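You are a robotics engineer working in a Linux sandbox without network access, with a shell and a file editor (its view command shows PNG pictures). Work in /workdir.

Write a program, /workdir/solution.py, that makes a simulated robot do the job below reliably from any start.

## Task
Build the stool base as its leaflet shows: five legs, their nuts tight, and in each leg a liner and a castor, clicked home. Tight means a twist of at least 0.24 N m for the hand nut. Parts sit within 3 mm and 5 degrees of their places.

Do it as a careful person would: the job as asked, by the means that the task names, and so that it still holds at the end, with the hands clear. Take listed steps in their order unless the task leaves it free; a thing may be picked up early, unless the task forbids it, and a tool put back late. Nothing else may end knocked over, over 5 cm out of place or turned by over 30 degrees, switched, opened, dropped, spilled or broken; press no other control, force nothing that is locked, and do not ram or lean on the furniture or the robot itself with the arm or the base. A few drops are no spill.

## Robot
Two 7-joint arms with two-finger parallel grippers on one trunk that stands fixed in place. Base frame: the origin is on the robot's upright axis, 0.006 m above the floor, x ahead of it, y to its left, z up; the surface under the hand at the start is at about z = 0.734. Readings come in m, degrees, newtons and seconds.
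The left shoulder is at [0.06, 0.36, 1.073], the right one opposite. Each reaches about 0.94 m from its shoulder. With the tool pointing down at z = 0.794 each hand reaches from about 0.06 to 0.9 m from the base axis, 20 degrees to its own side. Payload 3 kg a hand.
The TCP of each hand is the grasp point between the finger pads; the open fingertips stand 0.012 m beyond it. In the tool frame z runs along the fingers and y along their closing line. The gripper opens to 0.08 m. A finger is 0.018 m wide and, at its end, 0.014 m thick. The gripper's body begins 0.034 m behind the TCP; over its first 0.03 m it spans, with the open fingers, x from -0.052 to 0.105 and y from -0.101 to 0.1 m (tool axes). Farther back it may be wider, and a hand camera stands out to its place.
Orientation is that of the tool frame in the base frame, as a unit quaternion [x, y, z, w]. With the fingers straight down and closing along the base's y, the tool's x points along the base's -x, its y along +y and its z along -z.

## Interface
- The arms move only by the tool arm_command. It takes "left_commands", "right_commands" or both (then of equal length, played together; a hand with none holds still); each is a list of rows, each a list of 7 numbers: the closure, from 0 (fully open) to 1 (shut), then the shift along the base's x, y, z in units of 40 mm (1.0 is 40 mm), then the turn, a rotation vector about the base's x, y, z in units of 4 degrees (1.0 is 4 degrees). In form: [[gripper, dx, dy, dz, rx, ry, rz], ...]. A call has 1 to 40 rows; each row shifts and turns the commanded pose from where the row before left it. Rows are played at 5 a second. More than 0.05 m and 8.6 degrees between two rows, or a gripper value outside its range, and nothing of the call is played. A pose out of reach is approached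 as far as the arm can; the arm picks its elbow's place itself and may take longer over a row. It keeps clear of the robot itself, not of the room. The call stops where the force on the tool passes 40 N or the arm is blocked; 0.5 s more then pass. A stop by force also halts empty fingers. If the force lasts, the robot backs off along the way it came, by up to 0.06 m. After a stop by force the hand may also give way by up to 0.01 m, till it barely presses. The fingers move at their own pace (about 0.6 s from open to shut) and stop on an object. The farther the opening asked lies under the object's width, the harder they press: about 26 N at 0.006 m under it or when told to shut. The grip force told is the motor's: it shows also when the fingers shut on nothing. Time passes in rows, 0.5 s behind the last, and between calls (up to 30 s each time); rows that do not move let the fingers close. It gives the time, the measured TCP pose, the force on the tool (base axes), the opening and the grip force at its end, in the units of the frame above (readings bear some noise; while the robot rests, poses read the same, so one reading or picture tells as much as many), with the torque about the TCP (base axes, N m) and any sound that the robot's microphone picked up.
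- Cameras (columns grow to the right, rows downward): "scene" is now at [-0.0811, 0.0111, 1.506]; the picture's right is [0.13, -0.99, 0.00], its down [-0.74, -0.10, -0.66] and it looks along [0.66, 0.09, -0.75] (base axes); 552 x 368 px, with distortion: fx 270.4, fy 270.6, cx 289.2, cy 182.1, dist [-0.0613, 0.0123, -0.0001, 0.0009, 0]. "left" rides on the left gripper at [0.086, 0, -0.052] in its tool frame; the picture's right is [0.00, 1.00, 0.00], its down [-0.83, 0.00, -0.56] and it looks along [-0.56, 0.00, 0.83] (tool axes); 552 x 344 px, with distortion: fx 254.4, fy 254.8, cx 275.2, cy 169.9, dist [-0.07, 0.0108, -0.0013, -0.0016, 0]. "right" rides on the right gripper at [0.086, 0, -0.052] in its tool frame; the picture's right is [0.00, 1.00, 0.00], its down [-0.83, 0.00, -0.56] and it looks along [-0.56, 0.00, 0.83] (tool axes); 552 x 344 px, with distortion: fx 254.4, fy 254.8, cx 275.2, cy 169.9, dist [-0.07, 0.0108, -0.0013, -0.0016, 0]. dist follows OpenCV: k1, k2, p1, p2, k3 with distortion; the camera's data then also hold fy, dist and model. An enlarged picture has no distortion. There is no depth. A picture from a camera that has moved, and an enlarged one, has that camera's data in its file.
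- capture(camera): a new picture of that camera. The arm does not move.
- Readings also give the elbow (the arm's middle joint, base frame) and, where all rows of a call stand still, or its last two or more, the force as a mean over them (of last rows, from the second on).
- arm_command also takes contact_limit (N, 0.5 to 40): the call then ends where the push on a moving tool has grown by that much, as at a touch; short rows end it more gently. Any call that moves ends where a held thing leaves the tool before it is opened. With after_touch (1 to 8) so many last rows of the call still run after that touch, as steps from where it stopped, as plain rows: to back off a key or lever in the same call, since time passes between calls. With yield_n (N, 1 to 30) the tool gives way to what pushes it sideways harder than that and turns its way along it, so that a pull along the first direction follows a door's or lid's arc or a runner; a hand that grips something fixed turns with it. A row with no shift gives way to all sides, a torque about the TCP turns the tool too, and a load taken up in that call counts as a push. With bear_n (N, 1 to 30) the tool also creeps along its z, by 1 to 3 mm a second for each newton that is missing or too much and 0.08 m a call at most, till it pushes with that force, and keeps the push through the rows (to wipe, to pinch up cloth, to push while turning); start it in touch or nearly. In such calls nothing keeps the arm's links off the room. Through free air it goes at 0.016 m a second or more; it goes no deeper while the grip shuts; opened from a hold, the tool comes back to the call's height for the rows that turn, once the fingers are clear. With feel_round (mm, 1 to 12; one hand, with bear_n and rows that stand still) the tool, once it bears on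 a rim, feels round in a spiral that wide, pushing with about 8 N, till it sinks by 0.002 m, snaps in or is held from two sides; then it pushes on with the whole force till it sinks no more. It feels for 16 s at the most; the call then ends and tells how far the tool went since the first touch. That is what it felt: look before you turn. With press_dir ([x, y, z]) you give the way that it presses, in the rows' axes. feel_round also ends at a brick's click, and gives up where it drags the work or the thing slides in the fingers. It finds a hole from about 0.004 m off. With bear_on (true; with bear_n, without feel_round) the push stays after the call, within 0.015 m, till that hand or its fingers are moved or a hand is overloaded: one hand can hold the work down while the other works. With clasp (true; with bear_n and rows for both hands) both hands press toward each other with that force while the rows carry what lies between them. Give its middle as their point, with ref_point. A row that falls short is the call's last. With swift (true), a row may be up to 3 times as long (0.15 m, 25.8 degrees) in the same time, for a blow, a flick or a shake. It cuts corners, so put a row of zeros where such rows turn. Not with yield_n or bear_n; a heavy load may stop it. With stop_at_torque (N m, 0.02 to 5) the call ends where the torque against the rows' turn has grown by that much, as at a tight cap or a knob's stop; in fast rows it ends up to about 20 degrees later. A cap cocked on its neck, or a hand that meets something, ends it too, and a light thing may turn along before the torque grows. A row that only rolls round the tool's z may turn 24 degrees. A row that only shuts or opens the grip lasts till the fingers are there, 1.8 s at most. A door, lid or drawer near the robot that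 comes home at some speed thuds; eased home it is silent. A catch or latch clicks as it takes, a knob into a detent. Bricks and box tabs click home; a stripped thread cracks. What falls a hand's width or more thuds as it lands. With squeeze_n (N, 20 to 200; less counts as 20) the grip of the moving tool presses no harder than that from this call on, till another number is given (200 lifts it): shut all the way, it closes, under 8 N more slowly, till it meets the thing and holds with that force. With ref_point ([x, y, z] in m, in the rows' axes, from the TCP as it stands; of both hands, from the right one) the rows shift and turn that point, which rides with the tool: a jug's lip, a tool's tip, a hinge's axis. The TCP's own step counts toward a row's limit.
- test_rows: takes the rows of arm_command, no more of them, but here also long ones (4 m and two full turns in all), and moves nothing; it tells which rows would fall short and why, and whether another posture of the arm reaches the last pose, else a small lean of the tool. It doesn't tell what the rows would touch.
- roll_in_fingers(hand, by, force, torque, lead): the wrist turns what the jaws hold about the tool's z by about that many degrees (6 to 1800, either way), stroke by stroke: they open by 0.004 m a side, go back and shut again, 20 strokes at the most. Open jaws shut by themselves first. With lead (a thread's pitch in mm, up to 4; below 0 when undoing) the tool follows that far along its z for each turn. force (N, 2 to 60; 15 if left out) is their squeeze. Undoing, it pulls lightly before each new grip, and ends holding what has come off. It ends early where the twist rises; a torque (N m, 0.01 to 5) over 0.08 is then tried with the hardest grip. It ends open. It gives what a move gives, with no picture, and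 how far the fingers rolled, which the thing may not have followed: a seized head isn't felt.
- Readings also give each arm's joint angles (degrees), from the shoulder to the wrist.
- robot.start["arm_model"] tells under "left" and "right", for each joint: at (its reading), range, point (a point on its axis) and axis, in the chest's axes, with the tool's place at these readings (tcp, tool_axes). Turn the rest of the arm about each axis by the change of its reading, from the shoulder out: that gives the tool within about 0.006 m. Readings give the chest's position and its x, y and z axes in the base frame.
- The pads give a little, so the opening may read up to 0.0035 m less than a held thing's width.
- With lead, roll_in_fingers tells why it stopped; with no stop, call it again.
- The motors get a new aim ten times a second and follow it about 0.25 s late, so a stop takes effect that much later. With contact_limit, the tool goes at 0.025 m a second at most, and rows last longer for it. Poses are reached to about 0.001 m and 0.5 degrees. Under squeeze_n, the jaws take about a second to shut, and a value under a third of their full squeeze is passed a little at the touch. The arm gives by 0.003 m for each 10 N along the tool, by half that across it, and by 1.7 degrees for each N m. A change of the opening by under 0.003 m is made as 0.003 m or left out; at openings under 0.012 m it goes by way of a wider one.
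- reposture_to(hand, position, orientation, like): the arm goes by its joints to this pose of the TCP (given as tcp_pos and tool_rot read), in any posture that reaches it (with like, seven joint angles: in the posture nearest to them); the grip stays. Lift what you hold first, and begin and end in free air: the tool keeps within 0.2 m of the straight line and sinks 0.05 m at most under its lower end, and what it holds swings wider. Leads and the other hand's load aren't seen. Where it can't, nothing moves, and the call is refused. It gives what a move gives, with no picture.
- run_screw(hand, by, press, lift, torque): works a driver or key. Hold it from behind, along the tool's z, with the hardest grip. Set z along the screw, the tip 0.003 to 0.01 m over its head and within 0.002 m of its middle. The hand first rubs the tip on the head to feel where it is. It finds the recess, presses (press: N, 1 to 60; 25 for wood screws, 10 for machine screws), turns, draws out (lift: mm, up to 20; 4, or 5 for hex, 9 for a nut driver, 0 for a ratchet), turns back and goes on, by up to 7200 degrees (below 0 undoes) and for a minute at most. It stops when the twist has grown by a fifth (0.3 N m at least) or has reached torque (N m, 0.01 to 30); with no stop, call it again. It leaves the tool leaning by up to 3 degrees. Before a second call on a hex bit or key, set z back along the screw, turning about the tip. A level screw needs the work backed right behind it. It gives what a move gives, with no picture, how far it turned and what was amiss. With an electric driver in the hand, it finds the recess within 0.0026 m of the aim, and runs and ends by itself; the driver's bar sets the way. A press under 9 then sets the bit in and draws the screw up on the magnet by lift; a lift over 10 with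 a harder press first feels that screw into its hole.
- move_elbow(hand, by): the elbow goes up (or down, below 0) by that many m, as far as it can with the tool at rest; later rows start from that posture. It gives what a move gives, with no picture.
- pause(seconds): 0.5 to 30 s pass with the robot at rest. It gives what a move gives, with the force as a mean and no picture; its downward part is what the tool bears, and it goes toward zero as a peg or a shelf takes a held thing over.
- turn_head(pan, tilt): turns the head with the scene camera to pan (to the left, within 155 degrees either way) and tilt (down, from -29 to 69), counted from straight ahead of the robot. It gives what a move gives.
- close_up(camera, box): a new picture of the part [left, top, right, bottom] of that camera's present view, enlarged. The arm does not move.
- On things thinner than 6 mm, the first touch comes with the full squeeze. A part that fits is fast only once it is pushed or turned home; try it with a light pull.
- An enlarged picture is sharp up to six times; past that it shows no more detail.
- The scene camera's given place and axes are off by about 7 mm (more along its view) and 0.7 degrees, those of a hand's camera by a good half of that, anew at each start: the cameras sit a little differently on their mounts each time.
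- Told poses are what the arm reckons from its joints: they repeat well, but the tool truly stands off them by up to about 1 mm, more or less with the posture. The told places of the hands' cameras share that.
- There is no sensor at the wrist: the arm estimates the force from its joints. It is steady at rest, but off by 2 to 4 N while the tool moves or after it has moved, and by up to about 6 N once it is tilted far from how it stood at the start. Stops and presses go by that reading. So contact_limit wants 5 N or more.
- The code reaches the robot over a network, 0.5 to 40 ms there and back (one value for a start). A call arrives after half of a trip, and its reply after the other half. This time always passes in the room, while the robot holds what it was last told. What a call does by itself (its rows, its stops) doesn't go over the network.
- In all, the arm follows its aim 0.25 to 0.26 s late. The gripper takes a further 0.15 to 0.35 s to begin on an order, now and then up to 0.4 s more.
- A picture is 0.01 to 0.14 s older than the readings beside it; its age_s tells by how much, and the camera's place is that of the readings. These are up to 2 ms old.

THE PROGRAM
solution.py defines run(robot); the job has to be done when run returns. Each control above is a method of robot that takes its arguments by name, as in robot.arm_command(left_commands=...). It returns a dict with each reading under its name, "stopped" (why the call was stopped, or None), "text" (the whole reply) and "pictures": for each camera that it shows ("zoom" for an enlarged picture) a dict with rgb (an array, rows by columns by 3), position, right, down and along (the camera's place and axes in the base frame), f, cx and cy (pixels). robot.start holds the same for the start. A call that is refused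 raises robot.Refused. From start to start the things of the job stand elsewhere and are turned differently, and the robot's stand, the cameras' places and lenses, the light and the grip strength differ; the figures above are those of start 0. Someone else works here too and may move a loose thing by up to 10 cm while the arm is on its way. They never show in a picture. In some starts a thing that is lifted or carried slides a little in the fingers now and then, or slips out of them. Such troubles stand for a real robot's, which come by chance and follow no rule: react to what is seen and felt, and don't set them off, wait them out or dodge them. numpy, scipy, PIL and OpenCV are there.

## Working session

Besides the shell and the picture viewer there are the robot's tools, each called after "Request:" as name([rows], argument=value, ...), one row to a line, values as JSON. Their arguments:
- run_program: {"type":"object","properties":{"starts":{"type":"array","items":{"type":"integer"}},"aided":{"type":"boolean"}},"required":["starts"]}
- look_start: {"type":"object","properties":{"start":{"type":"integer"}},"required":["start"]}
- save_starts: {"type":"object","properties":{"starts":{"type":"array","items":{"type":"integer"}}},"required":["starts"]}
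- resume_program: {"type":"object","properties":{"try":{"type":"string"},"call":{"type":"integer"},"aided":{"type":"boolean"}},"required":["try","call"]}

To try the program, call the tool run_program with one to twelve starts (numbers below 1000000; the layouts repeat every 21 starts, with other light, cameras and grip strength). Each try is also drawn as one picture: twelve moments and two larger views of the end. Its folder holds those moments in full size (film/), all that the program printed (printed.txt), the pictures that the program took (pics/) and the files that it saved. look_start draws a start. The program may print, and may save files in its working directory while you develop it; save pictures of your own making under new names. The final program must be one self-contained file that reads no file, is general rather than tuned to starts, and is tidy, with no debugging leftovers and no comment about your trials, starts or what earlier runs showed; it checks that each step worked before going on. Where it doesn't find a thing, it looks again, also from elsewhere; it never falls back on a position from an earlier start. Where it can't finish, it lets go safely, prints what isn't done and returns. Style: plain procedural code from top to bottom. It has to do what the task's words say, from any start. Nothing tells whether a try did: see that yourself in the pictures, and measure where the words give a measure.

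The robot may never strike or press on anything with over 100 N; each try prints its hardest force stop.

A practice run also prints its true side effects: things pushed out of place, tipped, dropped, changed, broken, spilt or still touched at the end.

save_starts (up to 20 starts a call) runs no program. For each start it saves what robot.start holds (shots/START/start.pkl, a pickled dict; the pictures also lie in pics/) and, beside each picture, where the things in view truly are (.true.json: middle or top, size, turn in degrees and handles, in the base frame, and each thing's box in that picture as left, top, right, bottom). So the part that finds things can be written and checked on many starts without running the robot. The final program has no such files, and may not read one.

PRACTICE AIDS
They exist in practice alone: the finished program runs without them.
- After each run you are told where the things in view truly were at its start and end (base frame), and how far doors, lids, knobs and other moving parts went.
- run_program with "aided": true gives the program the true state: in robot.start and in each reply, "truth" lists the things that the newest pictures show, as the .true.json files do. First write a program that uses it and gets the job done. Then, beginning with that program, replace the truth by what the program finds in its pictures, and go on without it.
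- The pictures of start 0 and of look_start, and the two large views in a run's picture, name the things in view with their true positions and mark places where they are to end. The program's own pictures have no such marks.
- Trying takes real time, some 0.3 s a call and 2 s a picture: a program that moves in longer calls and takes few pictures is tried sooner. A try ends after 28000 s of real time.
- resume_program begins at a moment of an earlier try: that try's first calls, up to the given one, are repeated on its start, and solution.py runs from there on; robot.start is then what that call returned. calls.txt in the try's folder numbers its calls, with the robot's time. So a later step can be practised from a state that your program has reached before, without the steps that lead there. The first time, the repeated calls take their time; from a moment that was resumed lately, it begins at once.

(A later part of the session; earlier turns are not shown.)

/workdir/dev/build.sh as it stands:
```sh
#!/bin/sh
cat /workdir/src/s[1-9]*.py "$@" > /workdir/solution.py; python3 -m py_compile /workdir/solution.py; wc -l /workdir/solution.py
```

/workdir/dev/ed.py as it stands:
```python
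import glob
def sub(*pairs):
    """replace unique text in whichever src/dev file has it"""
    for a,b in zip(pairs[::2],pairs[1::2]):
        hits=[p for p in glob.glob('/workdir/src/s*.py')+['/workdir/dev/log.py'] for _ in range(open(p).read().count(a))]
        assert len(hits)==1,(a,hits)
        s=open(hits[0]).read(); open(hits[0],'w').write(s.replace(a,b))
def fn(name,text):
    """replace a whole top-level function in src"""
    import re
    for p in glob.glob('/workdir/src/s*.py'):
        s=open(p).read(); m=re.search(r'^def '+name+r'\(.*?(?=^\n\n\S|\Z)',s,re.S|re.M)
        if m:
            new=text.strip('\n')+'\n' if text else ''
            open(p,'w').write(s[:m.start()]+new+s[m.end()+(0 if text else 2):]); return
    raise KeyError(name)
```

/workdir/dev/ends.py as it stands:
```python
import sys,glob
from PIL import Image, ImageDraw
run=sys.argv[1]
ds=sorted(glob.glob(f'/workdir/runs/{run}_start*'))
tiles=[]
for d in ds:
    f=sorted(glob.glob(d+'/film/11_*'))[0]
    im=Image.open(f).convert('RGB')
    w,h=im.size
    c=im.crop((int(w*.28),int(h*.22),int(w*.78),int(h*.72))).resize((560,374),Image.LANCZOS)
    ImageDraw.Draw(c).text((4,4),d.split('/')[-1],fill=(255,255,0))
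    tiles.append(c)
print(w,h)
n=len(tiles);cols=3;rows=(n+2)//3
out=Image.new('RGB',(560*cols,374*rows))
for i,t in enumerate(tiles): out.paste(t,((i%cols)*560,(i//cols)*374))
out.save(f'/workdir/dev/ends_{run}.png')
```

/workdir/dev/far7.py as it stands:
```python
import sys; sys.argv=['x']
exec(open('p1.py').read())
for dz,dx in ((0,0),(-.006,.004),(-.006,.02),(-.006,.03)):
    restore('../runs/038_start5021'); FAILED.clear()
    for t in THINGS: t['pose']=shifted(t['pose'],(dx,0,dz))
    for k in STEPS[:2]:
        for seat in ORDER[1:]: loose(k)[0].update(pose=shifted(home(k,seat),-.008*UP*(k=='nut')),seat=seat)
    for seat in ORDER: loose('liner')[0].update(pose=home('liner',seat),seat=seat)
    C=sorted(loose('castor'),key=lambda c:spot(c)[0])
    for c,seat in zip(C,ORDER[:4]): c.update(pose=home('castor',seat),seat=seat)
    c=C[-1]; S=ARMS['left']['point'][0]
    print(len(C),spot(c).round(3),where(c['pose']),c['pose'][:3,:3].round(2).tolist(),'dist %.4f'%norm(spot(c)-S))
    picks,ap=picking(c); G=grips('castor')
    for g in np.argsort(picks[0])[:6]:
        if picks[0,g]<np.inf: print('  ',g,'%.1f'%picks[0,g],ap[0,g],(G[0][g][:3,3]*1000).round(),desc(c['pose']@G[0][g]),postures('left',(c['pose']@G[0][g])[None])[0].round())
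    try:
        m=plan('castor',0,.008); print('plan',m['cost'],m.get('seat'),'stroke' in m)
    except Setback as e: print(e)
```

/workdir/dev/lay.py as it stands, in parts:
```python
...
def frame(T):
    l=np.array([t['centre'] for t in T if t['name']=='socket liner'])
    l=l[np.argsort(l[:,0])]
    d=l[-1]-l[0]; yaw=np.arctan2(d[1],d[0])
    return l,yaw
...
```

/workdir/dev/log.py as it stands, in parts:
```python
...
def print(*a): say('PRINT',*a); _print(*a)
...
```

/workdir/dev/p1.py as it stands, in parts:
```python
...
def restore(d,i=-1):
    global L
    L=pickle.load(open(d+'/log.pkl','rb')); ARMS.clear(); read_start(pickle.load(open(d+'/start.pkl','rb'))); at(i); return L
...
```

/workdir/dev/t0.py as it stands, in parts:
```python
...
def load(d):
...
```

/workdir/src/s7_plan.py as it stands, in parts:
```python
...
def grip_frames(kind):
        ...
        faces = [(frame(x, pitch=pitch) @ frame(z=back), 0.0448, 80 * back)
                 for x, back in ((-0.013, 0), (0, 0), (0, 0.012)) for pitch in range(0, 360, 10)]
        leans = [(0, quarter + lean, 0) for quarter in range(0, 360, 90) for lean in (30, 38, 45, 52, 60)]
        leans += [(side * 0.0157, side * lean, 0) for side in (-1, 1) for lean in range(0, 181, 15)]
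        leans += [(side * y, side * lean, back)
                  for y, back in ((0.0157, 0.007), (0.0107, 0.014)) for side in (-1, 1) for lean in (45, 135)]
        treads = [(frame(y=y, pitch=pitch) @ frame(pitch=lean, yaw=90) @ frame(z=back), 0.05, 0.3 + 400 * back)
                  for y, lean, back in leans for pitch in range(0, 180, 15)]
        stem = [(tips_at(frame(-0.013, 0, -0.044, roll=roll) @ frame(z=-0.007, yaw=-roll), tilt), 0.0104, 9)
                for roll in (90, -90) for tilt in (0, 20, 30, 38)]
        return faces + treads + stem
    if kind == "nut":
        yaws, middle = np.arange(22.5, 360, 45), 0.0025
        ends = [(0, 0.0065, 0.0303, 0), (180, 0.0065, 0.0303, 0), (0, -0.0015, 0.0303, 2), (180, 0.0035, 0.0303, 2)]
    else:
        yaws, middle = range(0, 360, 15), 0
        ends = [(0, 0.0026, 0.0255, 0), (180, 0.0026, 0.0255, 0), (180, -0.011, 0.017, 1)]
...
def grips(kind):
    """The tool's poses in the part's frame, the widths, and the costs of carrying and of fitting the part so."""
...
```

```bash
cd /workdir/dev; python3 - <<'E'
from ed import *
sub('yaw=-roll), tilt)','yaw=roll), tilt)')
E
sh build.sh; python3 far7.py; python3 - <<'E'
import sys; sys.argv=['x']
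exec(open('p1.py').read())
restore('../runs/038_start5021')
G=grips('castor')
for g in np.flatnonzero(G[1]<.02): print(g,(G[0][g][:3,3]*1000).round(),G[0][g][:3,2].round(2),G[2][g],G[3][g])
E
```

```text
1921 /workdir/solution.py
5 [0.94 0.57 0.77] [195. 418.  23.] [[0.44, -0.0, 0.9], [-0.9, -0.0, 0.44], [0.0, -1.0, -0.0]] dist 0.9553
   619 8.8 0 [ -0. -21. -10.] lean 45 cam+0.7 slant 0 [[ -14.   86.    0.   34.  -29.   18. -143.]]
   621 8.9 0 [ -3. -21. -10.] lean 45 cam+0.7 slant 0 [[ -13.   85.    0.   38.    6.   12. -187.]]
   623 12.4 3 [ -5. -21.  -9.] lean 45 cam+0.7 slant 0 [[ -13.   88.    0.   30.   34.   22. -224.]]
   616 12.5 4 [  3. -21. -10.] lean 45 cam+0.7 slant 0 [[ -11.   90.   -2.   30.  -39.   31. -121.]]
plan 14.816913552244706 None False
5 [0.95 0.57 0.77] [195. 418.  23.] [[0.44, -0.0, 0.9], [-0.9, -0.0, 0.44], [0.0, -1.0, -0.0]] dist 0.9609
no way was found to bring a castor there
5 [0.96 0.57 0.77] [195. 418.  23.] [[0.44, -0.0, 0.9], [-0.9, -0.0, 0.44], [0.0, -1.0, -0.0]] dist 0.9757
no way was found to bring a castor there
5 [0.97 0.57 0.77] [195. 418.  23.] [[0.44, -0.0, 0.9], [-0.9, -0.0, 0.44], [0.0, -1.0, -0.0]] dist 0.9850
no way was found to bring a castor there
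672 [-13.  -5. -44.] [ 0.  1. -0.] 9.0 0.5
673 [-13.  -5. -44.] [-0.  1. -0.] 9.0 5.5
674 [-13.  -7. -46.] [-0.    0.94 -0.34] 9.0 0.7354492739361917
675 [-13.  -7. -46.] [-0.    0.94 -0.34] 9.0 5.735449273936192
676 [-13.   5. -44.] [ 0. -1. -0.] 9.0 0.5
677 [-13.   5. -44.] [-0. -1. -0.] 9.0 5.5
678 [-13.   7. -46.] [-0.   -0.94 -0.34] 9.0 0.7354492739361917
679 [-13.   7. -46.] [-0.   -0.94 -0.34] 9.0 5.735449273936192
```

```bash
cd /workdir/dev; python3 - <<'E'
from ed import *
sub('frame(-0.013, 0, -0.044, roll=roll) @ frame(z=-0.007, yaw=roll)','frame(-0.013, 0, -0.048, roll=roll) @ frame(z=-0.009, yaw=roll)')
E
sh build.sh; python3 far7.py | tail -n +7; python3 - <<'E'
import sys; sys.argv=['x']
exec(open('p1.py').read())
restore('../runs/038_start5021')
G=grips('castor')
for g in np.flatnonzero(G[1]<.02)[:8:2]: print(g,(G[0][g][:3,3]*1000).round(),G[0][g][:3,2].round(2),G[2][g],G[3][g])
E
```

```text
1921 /workdir/solution.py
5 [0.95 0.57 0.77] [195. 418.  23.] [[0.44, -0.0, 0.9], [-0.9, -0.0, 0.44], [0.0, -1.0, -0.0]] dist 0.9609
no way was found to bring a castor there
5 [0.96 0.57 0.77] [195. 418.  23.] [[0.44, -0.0, 0.9], [-0.9, -0.0, 0.44], [0.0, -1.0, -0.0]] dist 0.9757
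no way was found to bring a castor there
5 [0.97 0.57 0.77] [195. 418.  23.] [[0.44, -0.0, 0.9], [-0.9, -0.0, 0.44], [0.0, -1.0, -0.0]] dist 0.9850
no way was found to bring a castor there
672 [-13.  -3. -48.] [ 0.  1. -0.] 9.0 0.3000000000000001
674 [-13.  -5. -50.] [-0.    0.94 -0.34] 9.0 0.5354492739361919
676 [-13.  -6. -49.] [-0.    0.87 -0.5 ] 9.0 5.589230484541327
678 [-13.   3. -48.] [-0. -1. -0.] 9.0 5.3
```

```bash
cd /workdir; cp src_bak_057/* src/; cd dev; sh build.sh; cd ..; awk 'length>120{print FILENAME": "FNR}' solution.py; diff solution.py solution_054.py; md5sum solution.py; python3 -c "print([s for s in range(8000,8420) if s%21==2])"
```

```text
1918 /workdir/solution.py
1195,1196c1195
<         leans += [(side * y, side * lean, back)
<                   for y, back in ((0.0157, 0.007), (0.0107, 0.014)) for side in (-1, 1) for lean in (45, 135)]
---
>         leans += [(side * 0.0157, side * lean, 0.007) for side in (-1, 1) for lean in (45, 135)]
b83710680b686008e60e51ecd8870346  solution.py
[8003, 8024, 8045, 8066, 8087, 8108, 8129, 8150, 8171, 8192, 8213, 8234, 8255, 8276, 8297, 8318, 8339, 8360, 8381, 8402]
```

Request:
save_starts(starts=[8003,8024,8045,8066,8087,8108,8129,8150,8171,8192,8213,8234,8255,8276,8297,8318,8339,8360,8381,8402])

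```text
shots/8003: start.pkl, pics/000_scene.true.json, pics/000_right.true.json, pics/000_left.true.json
shots/8024: start.pkl, pics/000_scene.true.json, pics/000_right.true.json, pics/000_left.true.json
shots/8045: start.pkl, pics/000_scene.true.json, pics/000_right.true.json, pics/000_left.true.json
shots/8066: start.pkl, pics/000_scene.true.json, pics/000_right.true.json, pics/000_left.true.json
shots/8087: start.pkl, pics/000_scene.true.json, pics/000_right.true.json, pics/000_left.true.json
shots/8108: start.pkl, pics/000_scene.true.json, pics/000_right.true.json, pics/000_left.true.json
shots/8129: start.pkl, pics/000_scene.true.json, pics/000_right.true.json, pics/000_left.true.json
shots/8150: start.pkl, pics/000_scene.true.json, pics/000_right.true.json, pics/000_left.true.json
shots/8171: start.pkl, pics/000_scene.true.json, pics/000_right.true.json, pics/000_left.true.json
shots/8192: start.pkl, pics/000_scene.true.json, pics/000_right.true.json, pics/000_left.true.json
shots/8213: start.pkl, pics/000_scene.true.json, pics/000_right.true.json, pics/000_left.true.json
shots/8234: start.pkl, pics/000_scene.true.json, pics/000_right.true.json, pics/000_left.true.json
shots/8255: start.pkl, pics/000_scene.true.json, pics/000_right.true.json, pics/000_left.true.json
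shots/8276: start.pkl, pics/000_scene.true.json, pics/000_right.true.json, pics/000_left.true.json
shots/8297: start.pkl, pics/000_scene.true.json, pics/000_right.true.json, pics/000_left.true.json
shots/8318: start.pkl, pics/000_scene.true.json, pics/000_right.true.json, pics/000_left.true.json
shots/8339: start.pkl, pics/000_scene.true.json, pics/000_right.true.json, pics/000_left.true.json
shots/8360: start.pkl, pics/000_scene.true.json, pics/000_right.true.json, pics/000_left.true.json
shots/8381: start.pkl, pics/000_scene.true.json, pics/000_right.true.json, pics/000_left.true.json
shots/8402: start.pkl, pics/000_scene.true.json, pics/000_right.true.json, pics/000_left.true.json
```

```bash
cd /workdir; python3 - <<'E'
import json,glob
for s in range(8003,8420,21):
    T=json.load(open(f'/workdir/shots/{s}/pics/000_scene.true.json'))['things']
    print(s,sorted(t['centre'] for t in T if 'liner' in t['name'])[0],end='; ')
E
```

```text
8003 [0.341, 0.387, 0.779]; 8024 [0.541, 0.487, 0.771]; 8045 [0.541, 0.486, 0.773]; 8066 [0.341, 0.387, 0.77]; 8087 [0.441, 0.387, 0.772]; 8108 [0.541, 0.487, 0.774]; 8129 [0.341, 0.387, 0.765]; 8150 [0.341, 0.387, 0.767]; 8171 [0.291, 0.437, 0.764]; 8192 [0.441, 0.387, 0.773]; 8213 [0.541, 0.487, 0.775]; 8234 [0.541, 0.487, 0.776]; 8255 [0.341, 0.387, 0.766]; 8276 [0.541, 0.487, 0.774]; 8297 [0.541, 0.486, 0.775]; 8318 [0.541, 0.486, 0.772]; 8339 [0.541, 0.487, 0.778]; 8360 [0.541, 0.486, 0.775]; 8381 [0.541, 0.486, 0.774]; 8402 [0.291, 0.437, 0.776]; 
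```

Request:
run_program(starts=[8024,8318,8045,8171,8402,6007,6009,6010,6011,6012,6013,6014])

```text
start 8024: the program ran to its end; ended at 2420 s after 1934 calls; force stops 0; side effects: none; picture: runs/059_start8024/film.png
truly, at the start (base frame, m): stool leg middle [0.53, -0.149, 0.763], turned -89.0 degrees; socket liner middle [0.541, 0.487, 0.771], turned -90.0 degrees; stool leg middle [0.61, -0.212, 0.763], turned -90.0 degrees; socket liner middle [0.617, 0.486, 0.771], turned -90.0 degrees; stool leg middle [0.68, -0.212, 0.763], turned -90.0 degrees; socket liner middle [0.693, 0.486, 0.771], turned -90.0 degrees; stool leg middle [0.846, -0.201, 0.763], turned 162.0 degrees; socket liner middle [0.769, 0.486, 0.771], turned -90.0 degrees; stool leg middle [0.903, -0.094, 0.763], turned 169.0 degrees; socket liner middle [0.845, 0.486, 0.771], turned -90.0 degrees; hand nut middle [0.541, 0.428, 0.784], turned -90.0 degrees; new castor middle [0.556, 0.549, 0.793], turned -90.0 degrees; hand nut middle [0.617, 0.427, 0.784], turned -90.0 degrees; new castor middle [0.545, 0.288, 0.774], turned 50.0 degrees; hand nut middle [0.693, 0.427, 0.784], turned -90.0 degrees; new castor middle [0.663, 0.28, 0.774], turned 132.0 degrees
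truly, at the end (base frame, m): stool leg middle [0.854, 0.071, 0.787], turned -36.0 degrees; socket liner middle [0.679, -0.055, 0.795], turned 149.0 degrees; stool leg middle [0.854, 0.228, 0.787], turned 36.0 degrees; socket liner middle [0.681, 0.354, 0.795], turned -142.0 degrees; stool leg middle [0.705, 0.278, 0.787], turned 107.0 degrees; socket liner middle [0.919, 0.024, 0.795], turned 99.0 degrees; stool leg middle [0.703, 0.021, 0.787], turned -108.0 degrees; socket liner middle [0.919, 0.275, 0.795], turned 40.0 degrees; stool leg middle [0.611, 0.149, 0.787], turned 180.0 degrees; socket liner middle [0.531, 0.15, 0.795], turned -67.0 degrees; hand nut middle [0.728, 0.201, 0.806], turned -27.0 degrees; new castor middle [0.92, 0.037, 0.825], turned -1.0 degrees; hand nut middle [0.79, 0.117, 0.806], turned 25.0 degrees; new castor middle [0.907, 0.272, 0.825], turned 105.0 degrees; hand nut middle [0.79, 0.182, 0.806], turned -114.0 degrees; new castor middle [0.669, 0.358, 0.825], turned 76.0 degrees
leg 5: the castor is not where it was
liner 3: the liner could not be set in place
liner 3: the liner has slipped out of the fingers
liner 3: something is in the way
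The stool base is built.

start 8318: the program ran to its end; ended at 2409 s after 1907 calls; force stops 1, the hardest at 40 N; side effects: none; picture: runs/059_start8318/film.png
truly, at the start (base frame, m): stool leg middle [0.53, -0.149, 0.764], turned -89.0 degrees; socket liner middle [0.541, 0.486, 0.772], turned -90.0 degrees; stool leg middle [0.61, -0.212, 0.764], turned -90.0 degrees; socket liner middle [0.617, 0.486, 0.772], turned -90.0 degrees; stool leg middle [0.68, -0.212, 0.764], turned -90.0 degrees; socket liner middle [0.693, 0.486, 0.772], turned -90.0 degrees; stool leg middle [0.846, -0.202, 0.764], turned 162.0 degrees; socket liner middle [0.769, 0.486, 0.772], turned -90.0 degrees; stool leg middle [0.903, -0.095, 0.764], turned 169.0 degrees; socket liner middle [0.845, 0.486, 0.772], turned -90.0 degrees; hand nut middle [0.541, 0.427, 0.784], turned -90.0 degrees; new castor middle [0.556, 0.549, 0.793], turned -90.0 degrees; hand nut middle [0.617, 0.427, 0.784], turned -90.0 degrees; new castor middle [0.545, 0.288, 0.774], turned 50.0 degrees; hand nut middle [0.693, 0.427, 0.784], turned -90.0 degrees; new castor middle [0.663, 0.28, 0.774], turned 132.0 degrees
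truly, at the end (base frame, m): stool leg middle [0.854, 0.07, 0.788], turned -36.0 degrees; socket liner middle [0.681, -0.055, 0.796], turned 144.0 degrees; stool leg middle [0.855, 0.228, 0.788], turned 36.0 degrees; socket liner middle [0.92, 0.275, 0.796], turned 170.0 degrees; stool leg middle [0.704, 0.276, 0.788], turned 107.0 degrees; socket liner middle [0.919, 0.023, 0.796], turned 54.0 degrees; stool leg middle [0.705, 0.021, 0.788], turned -107.0 degrees; socket liner middle [0.68, 0.354, 0.796], turned 150.0 degrees; stool leg middle [0.611, 0.149, 0.788], turned 180.0 degrees; socket liner middle [0.531, 0.15, 0.796], turned 118.0 degrees; hand nut middle [0.728, 0.201, 0.806], turned -131.0 degrees; new castor middle [0.92, 0.035, 0.825], turned 0.0 degrees; hand nut middle [0.79, 0.117, 0.806], turned -24.0 degrees; new castor middle [0.689, 0.362, 0.825], turned -46.0 degrees; hand nut middle [0.79, 0.182, 0.806], turned 157.0 degrees; new castor middle [0.913, 0.264, 0.825], turned 149.0 degrees
liner 3: the liner could not be set in place
The stool base is built.

start 8045: the program ran to its end; ended at 2310 s after 1823 calls; force stops 1, the hardest at 40 N; side effects: none; picture: runs/059_start8045/film.png
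truly, at the start (base frame, m): stool leg middle [0.53, -0.149, 0.765], turned -89.0 degrees; socket liner middle [0.541, 0.486, 0.773], turned -90.0 degrees; stool leg middle [0.61, -0.212, 0.765], turned -90.0 degrees; socket liner middle [0.617, 0.486, 0.773], turned -90.0 degrees; stool leg middle [0.68, -0.212, 0.765], turned -90.0 degrees; socket liner middle [0.693, 0.486, 0.773], turned -90.0 degrees; stool leg middle [0.846, -0.202, 0.765], turned 162.0 degrees; socket liner middle [0.769, 0.486, 0.773], turned -90.0 degrees; stool leg middle [0.903, -0.095, 0.765], turned 169.0 degrees; socket liner middle [0.845, 0.486, 0.773], turned -90.0 degrees; hand nut middle [0.541, 0.427, 0.786], turned -90.0 degrees; new castor middle [0.556, 0.549, 0.795], turned -90.0 degrees; hand nut middle [0.617, 0.427, 0.786], turned -90.0 degrees; new castor middle [0.545, 0.288, 0.776], turned 50.0 degrees; hand nut middle [0.693, 0.427, 0.786], turned -90.0 degrees; new castor middle [0.663, 0.28, 0.776], turned 132.0 degrees
truly, at the end (base frame, m): stool leg middle [0.854, 0.07, 0.789], turned -35.0 degrees; socket liner middle [0.918, 0.275, 0.797], turned 159.0 degrees; stool leg middle [0.853, 0.228, 0.789], turned 36.0 degrees; socket liner middle [0.92, 0.023, 0.797], turned 145.0 degrees; stool leg middle [0.704, 0.276, 0.789], turned 108.0 degrees; socket liner middle [0.68, 0.352, 0.797], turned 23.0 degrees; stool leg middle [0.703, 0.02, 0.789], turned -108.0 degrees; socket liner middle [0.677, -0.056, 0.797], turned -111.0 degrees; stool leg middle [0.611, 0.148, 0.789], turned -180.0 degrees; socket liner middle [0.53, 0.148, 0.797], turned -49.0 degrees; hand nut middle [0.728, 0.201, 0.808], turned -120.0 degrees; new castor middle [0.92, 0.036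, 0.827], turned -1.0 degrees; hand nut middle [0.79, 0.181, 0.808], turned -66.0 degrees; new castor middle [0.906, 0.273, 0.827], turned 104.0 degrees; hand nut middle [0.79, 0.116, 0.808], turned 118.0 degrees; new castor middle [0.671, 0.362, 0.827], turned 45.0 degrees
The stool base is built.

start 8171: the program ran to its end; ended at 2204 s after 1707 calls; force stops 0; side effects: none; picture: runs/059_start8171/film.png
truly, at the start (base frame, m): stool leg middle [0.28, -0.199, 0.756], turned -89.0 degrees; socket liner middle [0.291, 0.437, 0.764], turned -90.0 degrees; stool leg middle [0.36, -0.262, 0.756], turned -90.0 degrees; socket liner middle [0.367, 0.437, 0.764], turned -90.0 degrees; stool leg middle [0.43, -0.262, 0.756], turned -90.0 degrees; socket liner middle [0.443, 0.437, 0.764], turned -90.0 degrees; stool leg middle [0.596, -0.251, 0.756], turned 162.0 degrees; socket liner middle [0.519, 0.437, 0.764], turned -90.0 degrees; stool leg middle [0.653, -0.144, 0.756], turned 169.0 degrees; socket liner middle [0.595, 0.436, 0.764], turned -90.0 degrees; hand nut middle [0.291, 0.378, 0.776], turned -90.0 degrees; new castor middle [0.306, 0.5, 0.785], turned -90.0 degrees; hand nut middle [0.367, 0.378, 0.776], turned -90.0 degrees; new castor middle [0.295, 0.239, 0.766], turned 50.0 degrees; hand nut middle [0.443, 0.378, 0.776], turned -90.0 degrees; new castor middle [0.413, 0.23, 0.766], turned 132.0 degrees
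truly, at the end (base frame, m): stool leg middle [0.361, 0.101, 0.78], turned 179.0 degrees; socket liner middle [0.281, 0.102, 0.788], turned -98.0 degrees; stool leg middle [0.454, -0.028, 0.78], turned -108.0 degrees; stool leg middle [0.455, 0.227, 0.78], turned 107.0 degrees; socket liner middle [0.432, 0.303, 0.788], turned -129.0 degrees; stool leg middle [0.604, 0.02, 0.78], turned -36.0 degrees; socket liner middle [0.671, 0.223, 0.788], turned 80.0 degrees; stool leg middle [0.605, 0.177, 0.78], turned 35.0 degrees; socket liner middle [0.669, -0.027, 0.788], turned -131.0 degrees; hand nut middle [0.44, 0.099, 0.798], turned 178.0 degrees; new castor middle [0.656, -0.027, 0.817], turned 89.0 degrees; hand nut middle [0.478, 0.047, 0.798], turned 179.0 degrees; new castor middle [0.428, 0.316, 0.817], turned 16.0 degrees; hand nut middle [0.479, 0.151, 0.798], turned 112.0 degrees; new castor middle [0.659, 0.227, 0.817], turned 74.0 degrees; hand nut middle [0.54, 0.131, 0.798], turned -124.0 degrees
castor 2: the castor has slipped out of the fingers
The stool base is built.

start 8402: the program ran to its end; ended at 2342 s after 1811 calls; force stops 0; side effects: none; picture: runs/059_start8402/film.png
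truly, at the start (base frame, m): stool leg middle [0.28, -0.199, 0.768], turned -89.0 degrees; socket liner middle [0.291, 0.437, 0.776], turned -90.0 degrees; stool leg middle [0.36, -0.262, 0.768], turned -90.0 degrees; socket liner middle [0.367, 0.437, 0.776], turned -90.0 degrees; stool leg middle [0.43, -0.262, 0.768], turned -90.0 degrees; socket liner middle [0.443, 0.437, 0.776], turned -90.0 degrees; stool leg middle [0.596, -0.251, 0.768], turned 162.0 degrees; socket liner middle [0.519, 0.437, 0.776], turned -90.0 degrees; stool leg middle [0.653, -0.144, 0.768], turned 169.0 degrees; socket liner middle [0.595, 0.436, 0.776], turned -90.0 degrees; hand nut middle [0.291, 0.378, 0.789], turned -90.0 degrees; new castor middle [0.306, 0.5, 0.798], turned -90.0 degrees; hand nut middle [0.367, 0.378, 0.789], turned -90.0 degrees; new castor middle [0.295, 0.239, 0.779], turned 50.0 degrees; hand nut middle [0.443, 0.378, 0.789], turned -90.0 degrees; new castor middle [0.413, 0.23, 0.779], turned 132.0 degrees
truly, at the end (base frame, m): stool leg middle [0.361, 0.1, 0.792], turned 180.0 degrees; socket liner middle [0.281, 0.1, 0.8], turned -111.0 degrees; stool leg middle [0.454, -0.029, 0.792], turned -108.0 degrees; stool leg middle [0.455, 0.227, 0.792], turned 107.0 degrees; socket liner middle [0.431, 0.304, 0.8], turned -81.0 degrees; stool leg middle [0.603, 0.02, 0.792], turned -37.0 degrees; socket liner middle [0.671, 0.223, 0.8], turned -84.0 degrees; stool leg middle [0.604, 0.177, 0.792], turned 35.0 degrees; socket liner middle [0.667, -0.028, 0.8], turned -6.0 degrees; hand nut middle [0.44, 0.1, 0.811], turned 161.0 degrees; new castor middle [0.654, -0.027, 0.83], turned 88.0 degrees; hand nut middle [0.478, 0.048, 0.811], turned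 -33.0 degrees; new castor middle [0.427, 0.317, 0.83], turned 16.0 degrees; hand nut middle [0.478, 0.152, 0.811], turned -55.0 degrees; new castor middle [0.658, 0.227, 0.83], turned 75.0 degrees; hand nut middle [0.54, 0.132, 0.811], turned -17.0 degrees
leg 1: the leg has slipped out of the fingers
castor 2: the castor has slipped out of the fingers
The stool base is built.

start 6007: the program ran to its end; ended at 2288 s after 1848 calls; force stops 0; side effects: none; picture: runs/059_start6007/film.png
truly, at the start (base frame, m): stool leg middle [0.479, -0.354, 0.758], turned -93.0 degrees; socket liner middle [0.517, 0.343, 0.766], turned -93.0 degrees; stool leg middle [0.553, -0.255, 0.758], turned -101.0 degrees; socket liner middle [0.593, 0.339, 0.766], turned -93.0 degrees; stool leg middle [0.619, -0.362, 0.758], turned -93.0 degrees; socket liner middle [0.669, 0.335, 0.766], turned -93.0 degrees; stool leg middle [0.711, -0.364, 0.758], turned -109.0 degrees; socket liner middle [0.745, 0.331, 0.766], turned -93.0 degrees; stool leg middle [0.881, -0.281, 0.758], turned 157.0 degrees; socket liner middle [0.82, 0.327, 0.766], turned -93.0 degrees; hand nut middle [0.514, 0.285, 0.778], turned -93.0 degrees; new castor middle [0.541, 0.192, 0.768], turned -138.0 degrees; hand nut middle [0.59, 0.28, 0.778], turned -93.0 degrees; new castor middle [0.609, 0.47, 0.761], turned 86.0 degrees; hand nut middle [0.666, 0.276, 0.778], turned -93.0 degrees; new castor middle [0.686, 0.397, 0.787], turned -93.0 degrees
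truly, at the end (base frame, m): stool leg middle [0.655, -0.13, 0.782], turned -110.0 degrees; socket liner middle [0.871, -0.139, 0.79], turned -151.0 degrees; stool leg middle [0.816, 0.069, 0.782], turned 33.0 degrees; socket liner middle [0.648, 0.203, 0.79], turned 24.0 degrees; stool leg middle [0.808, -0.088, 0.782], turned -39.0 degrees; socket liner middle [0.884, 0.113, 0.79], turned 159.0 degrees; stool leg middle [0.669, 0.125, 0.782], turned 105.0 degrees; socket liner middle [0.627, -0.205, 0.79], turned 133.0 degrees; stool leg middle [0.569, 0.003, 0.782], turned 177.0 degrees; socket liner middle [0.488, 0.007, 0.79], turned 69.0 degrees; hand nut middle [0.746, -0.039, 0.8], turned -22.0 degrees; new castor middle [0.639, -0.199, 0.819], turned -60.0 degrees; hand nut middle [0.749, 0.026, 0.8], turned 112.0 degrees; new castor middle [0.482, 0.019, 0.819], turned 29.0 degrees; hand nut middle [0.689, 0.049, 0.8], turned 70.0 degrees; new castor middle [0.637, 0.197, 0.819], turned 118.0 degrees
castor 1: the castor is not where it was
The stool base is built.

start 6009: the program ran to its end; ended at 2240 s after 1803 calls; force stops 1, the hardest at 40 N; side effects: none; picture: runs/059_start6009/film.png
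truly, at the start (base frame, m): stool leg middle [0.322, -0.263, 0.769], turned -90.0 degrees; socket liner middle [0.317, 0.435, 0.777], turned -90.0 degrees; stool leg middle [0.392, -0.263, 0.769], turned -90.0 degrees; socket liner middle [0.393, 0.436, 0.777], turned -90.0 degrees; stool leg middle [0.462, -0.262, 0.769], turned -90.0 degrees; socket liner middle [0.469, 0.437, 0.777], turned -90.0 degrees; stool leg middle [0.532, -0.261, 0.769], turned -90.0 degrees; socket liner middle [0.545, 0.437, 0.777], turned -90.0 degrees; stool leg middle [0.694, -0.209, 0.769], turned 36.0 degrees; socket liner middle [0.621, 0.438, 0.777], turned -90.0 degrees; hand nut middle [0.317, 0.376, 0.79], turned -90.0 degrees; new castor middle [0.457, 0.31, 0.793], turned 175.0 degrees; hand nut middle [0.393, 0.377, 0.79], turned -90.0 degrees; new castor middle [0.312, 0.284, 0.78], turned -58.0 degrees; hand nut middle [0.469, 0.378, 0.79], turned -90.0 degrees; new castor middle [0.405, 0.559, 0.768], turned 176.0 degrees
truly, at the end (base frame, m): stool leg middle [0.389, 0.101, 0.793], turned 179.0 degrees; socket liner middle [0.309, 0.102, 0.801], turned -145.0 degrees; stool leg middle [0.482, -0.028, 0.793], turned -108.0 degrees; socket liner middle [0.457, -0.104, 0.801], turned -128.0 degrees; stool leg middle [0.483, 0.229, 0.793], turned 107.0 degrees; socket liner middle [0.46, 0.306, 0.801], turned -111.0 degrees; stool leg middle [0.633, 0.179, 0.793], turned 36.0 degrees; socket liner middle [0.699, 0.226, 0.801], turned -120.0 degrees; stool leg middle [0.633, 0.021, 0.793], turned -36.0 degrees; socket liner middle [0.699, -0.026, 0.801], turned -37.0 degrees; hand nut middle [0.469, 0.1, 0.812], turned 135.0 degrees; new castor middle [0.71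, -0.032, 0.831], turned -117.0 degrees; hand nut middle [0.507, 0.048, 0.812], turned -150.0 degrees; new castor middle [0.299, 0.111, 0.831], turned 48.0 degrees; hand nut middle [0.507, 0.152, 0.812], turned 172.0 degrees; new castor middle [0.454, -0.092, 0.831], turned 15.0 degrees
castor 2: the hand met something on its way down
castor 1: the castor has slipped out of the fingers
The stool base is built.

start 6010: the program ran to its end; ended at 2255 s after 1798 calls; force stops 0; side effects: none; picture: runs/059_start6010/film.png
truly, at the start (base frame, m): stool leg middle [0.536, -0.209, 0.754], turned -86.0 degrees; socket liner middle [0.488, 0.488, 0.762], turned -86.0 degrees; stool leg middle [0.606, -0.204, 0.754], turned -86.0 degrees; socket liner middle [0.564, 0.493, 0.762], turned -86.0 degrees; stool leg middle [0.675, -0.2, 0.754], turned -86.0 degrees; socket liner middle [0.64, 0.498, 0.762], turned -86.0 degrees; stool leg middle [0.745, -0.195, 0.754], turned -86.0 degrees; socket liner middle [0.716, 0.503, 0.762], turned -86.0 degrees; stool leg middle [0.877, -0.076, 0.754], turned 56.0 degrees; socket liner middle [0.791, 0.508, 0.762], turned -86.0 degrees; hand nut middle [0.492, 0.429, 0.775], turned -86.0 degrees; new castor middle [0.582, 0.378, 0.765], turned -141.0 degrees; hand nut middle [0.568, 0.434, 0.775], turned -86.0 degrees; new castor middle [0.469, 0.341, 0.765], turned 168.0 degrees; hand nut middle [0.644, 0.439, 0.775], turned -86.0 degrees; new castor middle [0.65, 0.562, 0.784], turned -86.0 degrees
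truly, at the end (base frame, m): stool leg middle [0.829, 0.092, 0.778], turned -33.0 degrees; socket liner middle [0.882, 0.302, 0.786], turned 142.0 degrees; stool leg middle [0.82, 0.251, 0.778], turned 40.0 degrees; socket liner middle [0.635, 0.366, 0.786], turned 128.0 degrees; stool leg middle [0.666, 0.291, 0.778], turned 112.0 degrees; stool leg middle [0.682, 0.035, 0.778], turned -104.0 degrees; socket liner middle [0.662, -0.043, 0.786], turned 147.0 degrees; stool leg middle [0.582, 0.158, 0.778], turned -177.0 degrees; socket liner middle [0.502, 0.154, 0.786], turned -106.0 degrees; hand nut middle [0.696, 0.217, 0.797], turned 168.0 degrees; new castor middle [0.647, 0.359, 0.816], turned -120.0 degrees; hand nut middle [0.762, 0.136, 0.797], turned -74.0 degrees; new castor middle [0.492, 0.163, 0.816], turned 45.0 degrees; hand nut middle [0.758, 0.2, 0.797], turned 102.0 degrees; new castor middle [0.869, 0.302, 0.816], turned 90.0 degrees; hand nut middle [0.661, 0.162, 0.797], turned 26.0 degrees
nut 5: the fingers did not get the nut
The stool base is built.

start 6011: the program ran to its end; ended at 2150 s after 1694 calls; force stops 0; side effects: none; picture: runs/059_start6011/film.png
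truly, at the start (base frame, m): stool leg middle [0.462, -0.175, 0.762], turned -103.0 degrees; socket liner middle [0.559, 0.389, 0.772], turned -95.0 degrees; stool leg middle [0.57, -0.214, 0.764], turned -106.0 degrees; socket liner middle [0.635, 0.382, 0.772], turned -95.0 degrees; stool leg middle [0.633, -0.319, 0.764], turned -95.0 degrees; socket liner middle [0.71, 0.375, 0.772], turned -95.0 degrees; stool leg middle [0.703, -0.326, 0.764], turned -95.0 degrees; socket liner middle [0.786, 0.368, 0.772], turned -95.0 degrees; stool leg middle [0.855, -0.323, 0.764], turned 25.0 degrees; socket liner middle [0.862, 0.361, 0.772], turned -95.0 degrees; hand nut middle [0.554, 0.331, 0.785], turned -95.0 degrees; new castor middle [0.528, 0.274, 0.775], turned -174.0 degrees; hand nut middle [0.629, 0.323, 0.785], turned -95.0 degrees; new castor middle [0.66, 0.511, 0.763], turned -54.0 degrees; hand nut middle [0.705, 0.316, 0.785], turned -95.0 degrees; new castor middle [0.731, 0.436, 0.794], turned -95.0 degrees
truly, at the end (base frame, m): stool leg middle [0.703, 0.166, 0.788], turned 102.0 degrees; socket liner middle [0.892, -0.108, 0.796], turned -156.0 degrees; stool leg middle [0.848, 0.103, 0.788], turned 31.0 degrees; socket liner middle [0.916, 0.145, 0.796], turned 173.0 degrees; stool leg middle [0.677, -0.088, 0.788], turned -114.0 degrees; socket liner middle [0.644, -0.162, 0.796], turned 152.0 degrees; stool leg middle [0.598, 0.049, 0.788], turned 174.0 degrees; socket liner middle [0.687, 0.245, 0.796], turned 162.0 degrees; stool leg middle [0.832, -0.055, 0.788], turned -42.0 degrees; socket liner middle [0.518, 0.057, 0.796], turned 72.0 degrees; hand nut middle [0.773, -0.002, 0.807], turned 23.0 degrees; new castor middle [0.638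, -0.151, 0.826], turned 30.0 degrees; hand nut middle [0.709, -0.016, 0.807], turned -134.0 degrees; new castor middle [0.511, 0.069, 0.826], turned 30.0 degrees; hand nut middle [0.72, 0.088, 0.807], turned 83.0 degrees; new castor middle [0.7, 0.244, 0.826], turned -92.0 degrees
The stool base is built.

start 6012: the program ran to its end; ended at 1973 s after 1631 calls; force stops 1, the hardest at 40 N; side effects: none; picture: runs/059_start6012/film.png
truly, at the start (base frame, m): stool leg middle [0.43, -0.168, 0.763], turned 84.0 degrees; socket liner middle [0.448, 0.412, 0.771], turned -92.0 degrees; stool leg middle [0.5, -0.288, 0.763], turned -92.0 degrees; socket liner middle [0.524, 0.41, 0.771], turned -92.0 degrees; stool leg middle [0.57, -0.29, 0.763], turned -92.0 degrees; socket liner middle [0.6, 0.408, 0.771], turned -92.0 degrees; stool leg middle [0.66, -0.219, 0.763], turned -93.0 degrees; socket liner middle [0.676, 0.406, 0.771], turned -92.0 degrees; stool leg middle [0.746, -0.282, 0.763], turned -111.0 degrees; socket liner middle [0.752, 0.404, 0.771], turned -92.0 degrees; hand nut middle [0.447, 0.353, 0.783], turned -92.0 degrees; new castor middle [0.464, 0.474, 0.792], turned -92.0 degrees; hand nut middle [0.523, 0.351, 0.783], turned -92.0 degrees; new castor middle [0.504, 0.291, 0.773], turned -90.0 degrees; hand nut middle [0.599, 0.349, 0.783], turned -92.0 degrees; new castor middle [0.616, 0.47, 0.792], turned -92.0 degrees
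truly, at the end (base frame, m): stool leg middle [0.598, -0.057, 0.787], turned -109.0 degrees; socket liner middle [0.429, 0.075, 0.795], turned -20.0 degrees; stool leg middle [0.754, 0.147, 0.787], turned 35.0 degrees; socket liner middle [0.571, -0.133, 0.795], turned 71.0 degrees; stool leg middle [0.751, -0.012, 0.787], turned -38.0 degrees; socket liner middle [0.815, -0.061, 0.795], turned 151.0 degrees; stool leg middle [0.604, 0.199, 0.787], turned 107.0 degrees; socket liner middle [0.82, 0.193, 0.795], turned -51.0 degrees; stool leg middle [0.509, 0.073, 0.787], turned 179.0 degrees; socket liner middle [0.581, 0.276, 0.795], turned -62.0 degrees; hand nut middle [0.589, 0.071, 0.805], turned -119.0 degrees; new castor middle [0.807, 0.193, 0.824], turned 89.0 degrees; hand nut middle [0.628, 0.123, 0.805], turned -134.0 degrees; new castor middle [0.585, 0.288, 0.824], turned -15.0 degrees; hand nut middle [0.687, 0.036, 0.805], turned -157.0 degrees; new castor middle [0.804, -0.055, 0.824], turned 59.0 degrees
The stool base is built.

start 6013: the program ran to its end; ended at 2076 s after 1706 calls; force stops 0; side effects: none; picture: runs/059_start6013/film.png
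truly, at the start (base frame, m): stool leg middle [0.502, -0.283, 0.765], turned -85.0 degrees; socket liner middle [0.439, 0.412, 0.773], turned -85.0 degrees; stool leg middle [0.572, -0.277, 0.765], turned -85.0 degrees; socket liner middle [0.515, 0.419, 0.773], turned -85.0 degrees; stool leg middle [0.652, -0.227, 0.765], turned 98.0 degrees; socket liner middle [0.59, 0.426, 0.773], turned -85.0 degrees; stool leg middle [0.711, -0.264, 0.765], turned -85.0 degrees; socket liner middle [0.666, 0.433, 0.773], turned -85.0 degrees; stool leg middle [0.863, -0.129, 0.765], turned -163.0 degrees; socket liner middle [0.742, 0.44, 0.773], turned -85.0 degrees; hand nut middle [0.444, 0.354, 0.785], turned -85.0 degrees; new castor middle [0.386, 0.526, 0.763], turned -131.0 degrees; hand nut middle [0.52, 0.36, 0.785], turned -85.0 degrees; new castor middle [0.523, 0.483, 0.794], turned -85.0 degrees; hand nut middle [0.596, 0.367, 0.785], turned -85.0 degrees; new castor middle [0.556, 0.225, 0.775], turned -90.0 degrees
truly, at the end (base frame, m): stool leg middle [0.774, 0.183, 0.789], turned 41.0 degrees; socket liner middle [0.459, 0.075, 0.797], turned 80.0 degrees; stool leg middle [0.789, 0.027, 0.789], turned -31.0 degrees; socket liner middle [0.859, -0.015, 0.797], turned 142.0 degrees; stool leg middle [0.642, -0.036, 0.789], turned -103.0 degrees; socket liner middle [0.623, -0.114, 0.797], turned -111.0 degrees; stool leg middle [0.621, 0.22, 0.789], turned 112.0 degrees; socket liner middle [0.835, 0.236, 0.797], turned -41.0 degrees; stool leg middle [0.539, 0.083, 0.789], turned -174.0 degrees; socket liner middle [0.59, 0.294, 0.797], turned -91.0 degrees; hand nut middle [0.618, 0.091, 0.807], turned -96.0 degrees; new castor middle [0.822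, 0.236, 0.827], turned 89.0 degrees; hand nut middle [0.651, 0.146, 0.807], turned -140.0 degrees; new castor middle [0.847, -0.008, 0.827], turned 60.0 degrees; hand nut middle [0.72, 0.067, 0.807], turned -75.0 degrees; new castor middle [0.449, 0.084, 0.827], turned 45.0 degrees
liner 1: the liner has slipped out of the fingers
The stool base is built.

start 6014: the program ran to its end; ended at 1915 s after 1590 calls; force stops 0; side effects: none; picture: runs/059_start6014/film.png
truly, at the start (base frame, m): stool leg middle [0.453, -0.089, 0.771], turned 93.0 degrees; socket liner middle [0.431, 0.497, 0.779], turned -89.0 degrees; stool leg middle [0.512, -0.201, 0.771], turned -89.0 degrees; socket liner middle [0.507, 0.498, 0.779], turned -89.0 degrees; stool leg middle [0.582, -0.2, 0.771], turned -89.0 degrees; socket liner middle [0.583, 0.499, 0.779], turned -89.0 degrees; stool leg middle [0.652, -0.199, 0.771], turned -89.0 degrees; socket liner middle [0.659, 0.5, 0.779], turned -89.0 degrees; stool leg middle [0.778, -0.166, 0.771], turned -99.0 degrees; socket liner middle [0.735, 0.501, 0.779], turned -89.0 degrees; hand nut middle [0.432, 0.438, 0.792], turned -89.0 degrees; new castor middle [0.406, 0.625, 0.774], turned 100.0 degrees; hand nut middle [0.508, 0.439, 0.792], turned -89.0 degrees; new castor middle [0.521, 0.561, 0.8], turned -89.0 degrees; hand nut middle [0.584, 0.44, 0.792], turned -89.0 degrees; new castor middle [0.518, 0.378, 0.782], turned -97.0 degrees
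truly, at the end (base frame, m): stool leg middle [0.596, 0.29, 0.795], turned 109.0 degrees; socket liner middle [0.425, 0.161, 0.803], turned -141.0 degrees; stool leg middle [0.601, 0.035, 0.795], turned -107.0 degrees; socket liner middle [0.57, 0.366, 0.803], turned 46.0 degrees; stool leg middle [0.751, 0.085, 0.795], turned -35.0 degrees; socket liner middle [0.812, 0.291, 0.803], turned -122.0 degrees; stool leg middle [0.748, 0.243, 0.795], turned 37.0 degrees; socket liner middle [0.817, 0.039, 0.803], turned -171.0 degrees; stool leg middle [0.506, 0.162, 0.795], turned -180.0 degrees; socket liner middle [0.576, -0.042, 0.803], turned -104.0 degrees; hand nut middle [0.586, 0.162, 0.814], turned -144.0 degrees; new castor middle [0.57, -0.03, 0.833], turned 29.0 degrees; hand nut middle [0.623, 0.215, 0.814], turned 154.0 degrees; new castor middle [0.826, 0.291, 0.833], turned -88.0 degrees; hand nut middle [0.685, 0.196, 0.814], turned -147.0 degrees; new castor middle [0.57, 0.379, 0.833], turned 0.0 degrees
leg 5: the leg has slipped out of the fingers
The stool base is built.
```

```bash
cd /workdir; cp solution.py solution_059.py; cp -r src src_bak_059; python3 dev/ends.py 059; python3 - <<'E'
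import numpy as np
from scipy.optimize import least_squares
L={8024:[(.854,.071),(.854,.228),(.705,.278),(.703,.021),(.611,.149)],
8318:[(.854,.07),(.855,.228),(.704,.276),(.705,.021),(.611,.149)],
8045:[(.854,.07),(.853,.228),(.704,.276),(.703,.02),(.611,.148)],
8171:[(.361,.101),(.454,-.028),(.455,.227),(.604,.02),(.605,.177)],
8402:[(.361,.1),(.454,-.029),(.455,.227),(.603,.02),(.604,.177)],
6007:[(.655,-.13),(.816,.069),(.808,-.088),(.669,.125),(.569,.003)],
6009:[(.389,.101),(.482,-.028),(.483,.229),(.633,.179),(.633,.021)],
6010:[(.829,.092),(.82,.251),(.666,.291),(.682,.035),(.582,.158)],
6011:[(.703,.166),(.848,.103),(.677,-.088),(.598,.049),(.832,-.055)],
6012:[(.598,-.057),(.754,.147),(.751,-.012),(.604,.199),(.509,.073)],
6013:[(.774,.183),(.789,.027),(.642,-.036),(.621,.22),(.539,.083)],
6014:[(.596,.29),(.601,.035),(.751,.085),(.748,.243),(.506,.162)]}
for s,P in L.items():
    P=np.array(P); c=P.mean(0); z=(P-c)@[1,1j]; z=z[np.argsort(np.angle(z))]
    u=np.exp(2j*np.pi*np.arange(5)/5); r=(z/u).mean(); print(s,'leg middles off a regular star, mm:',np.abs(z-u*r/abs(r)*.135).round(4)*1000)
E
md5sum solution.py runs/059_start6014/solution.py
```

```text
640 400
8024 leg middles off a regular star, mm: [0.9 0.4 1.3 0.9 1.1]
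8318 leg middles off a regular star, mm: [1.  1.2 0.3 1.2 0.4]
8045 leg middles off a regular star, mm: [1.  0.5 0.8 1.1 1.2]
8171 leg middles off a regular star, mm: [1.1 0.8 1.1 1.1 0.7]
8402 leg middles off a regular star, mm: [1.  1.5 1.3 0.9 0.7]
6007 leg middles off a regular star, mm: [0.3 1.2 0.7 1.3 0.5]
6009 leg middles off a regular star, mm: [0.2 0.3 0.6 0.3 0.1]
6010 leg middles off a regular star, mm: [1.1 0.4 0.7 0.2 0.7]
6011 leg middles off a regular star, mm: [0.5 0.2 0.4 1.  0.8]
6012 leg middles off a regular star, mm: [0.7 0.4 0.2 0.5 0.8]
6013 leg middles off a regular star, mm: [0.8 0.7 1.1 1.3 0.9]
6014 leg middles off a regular star, mm: [1.1 1.1 0.3 1.  1.2]
b83710680b686008e60e51ecd8870346  solution.py
b83710680b686008e60e51ecd8870346  runs/059_start6014/solution.py
```

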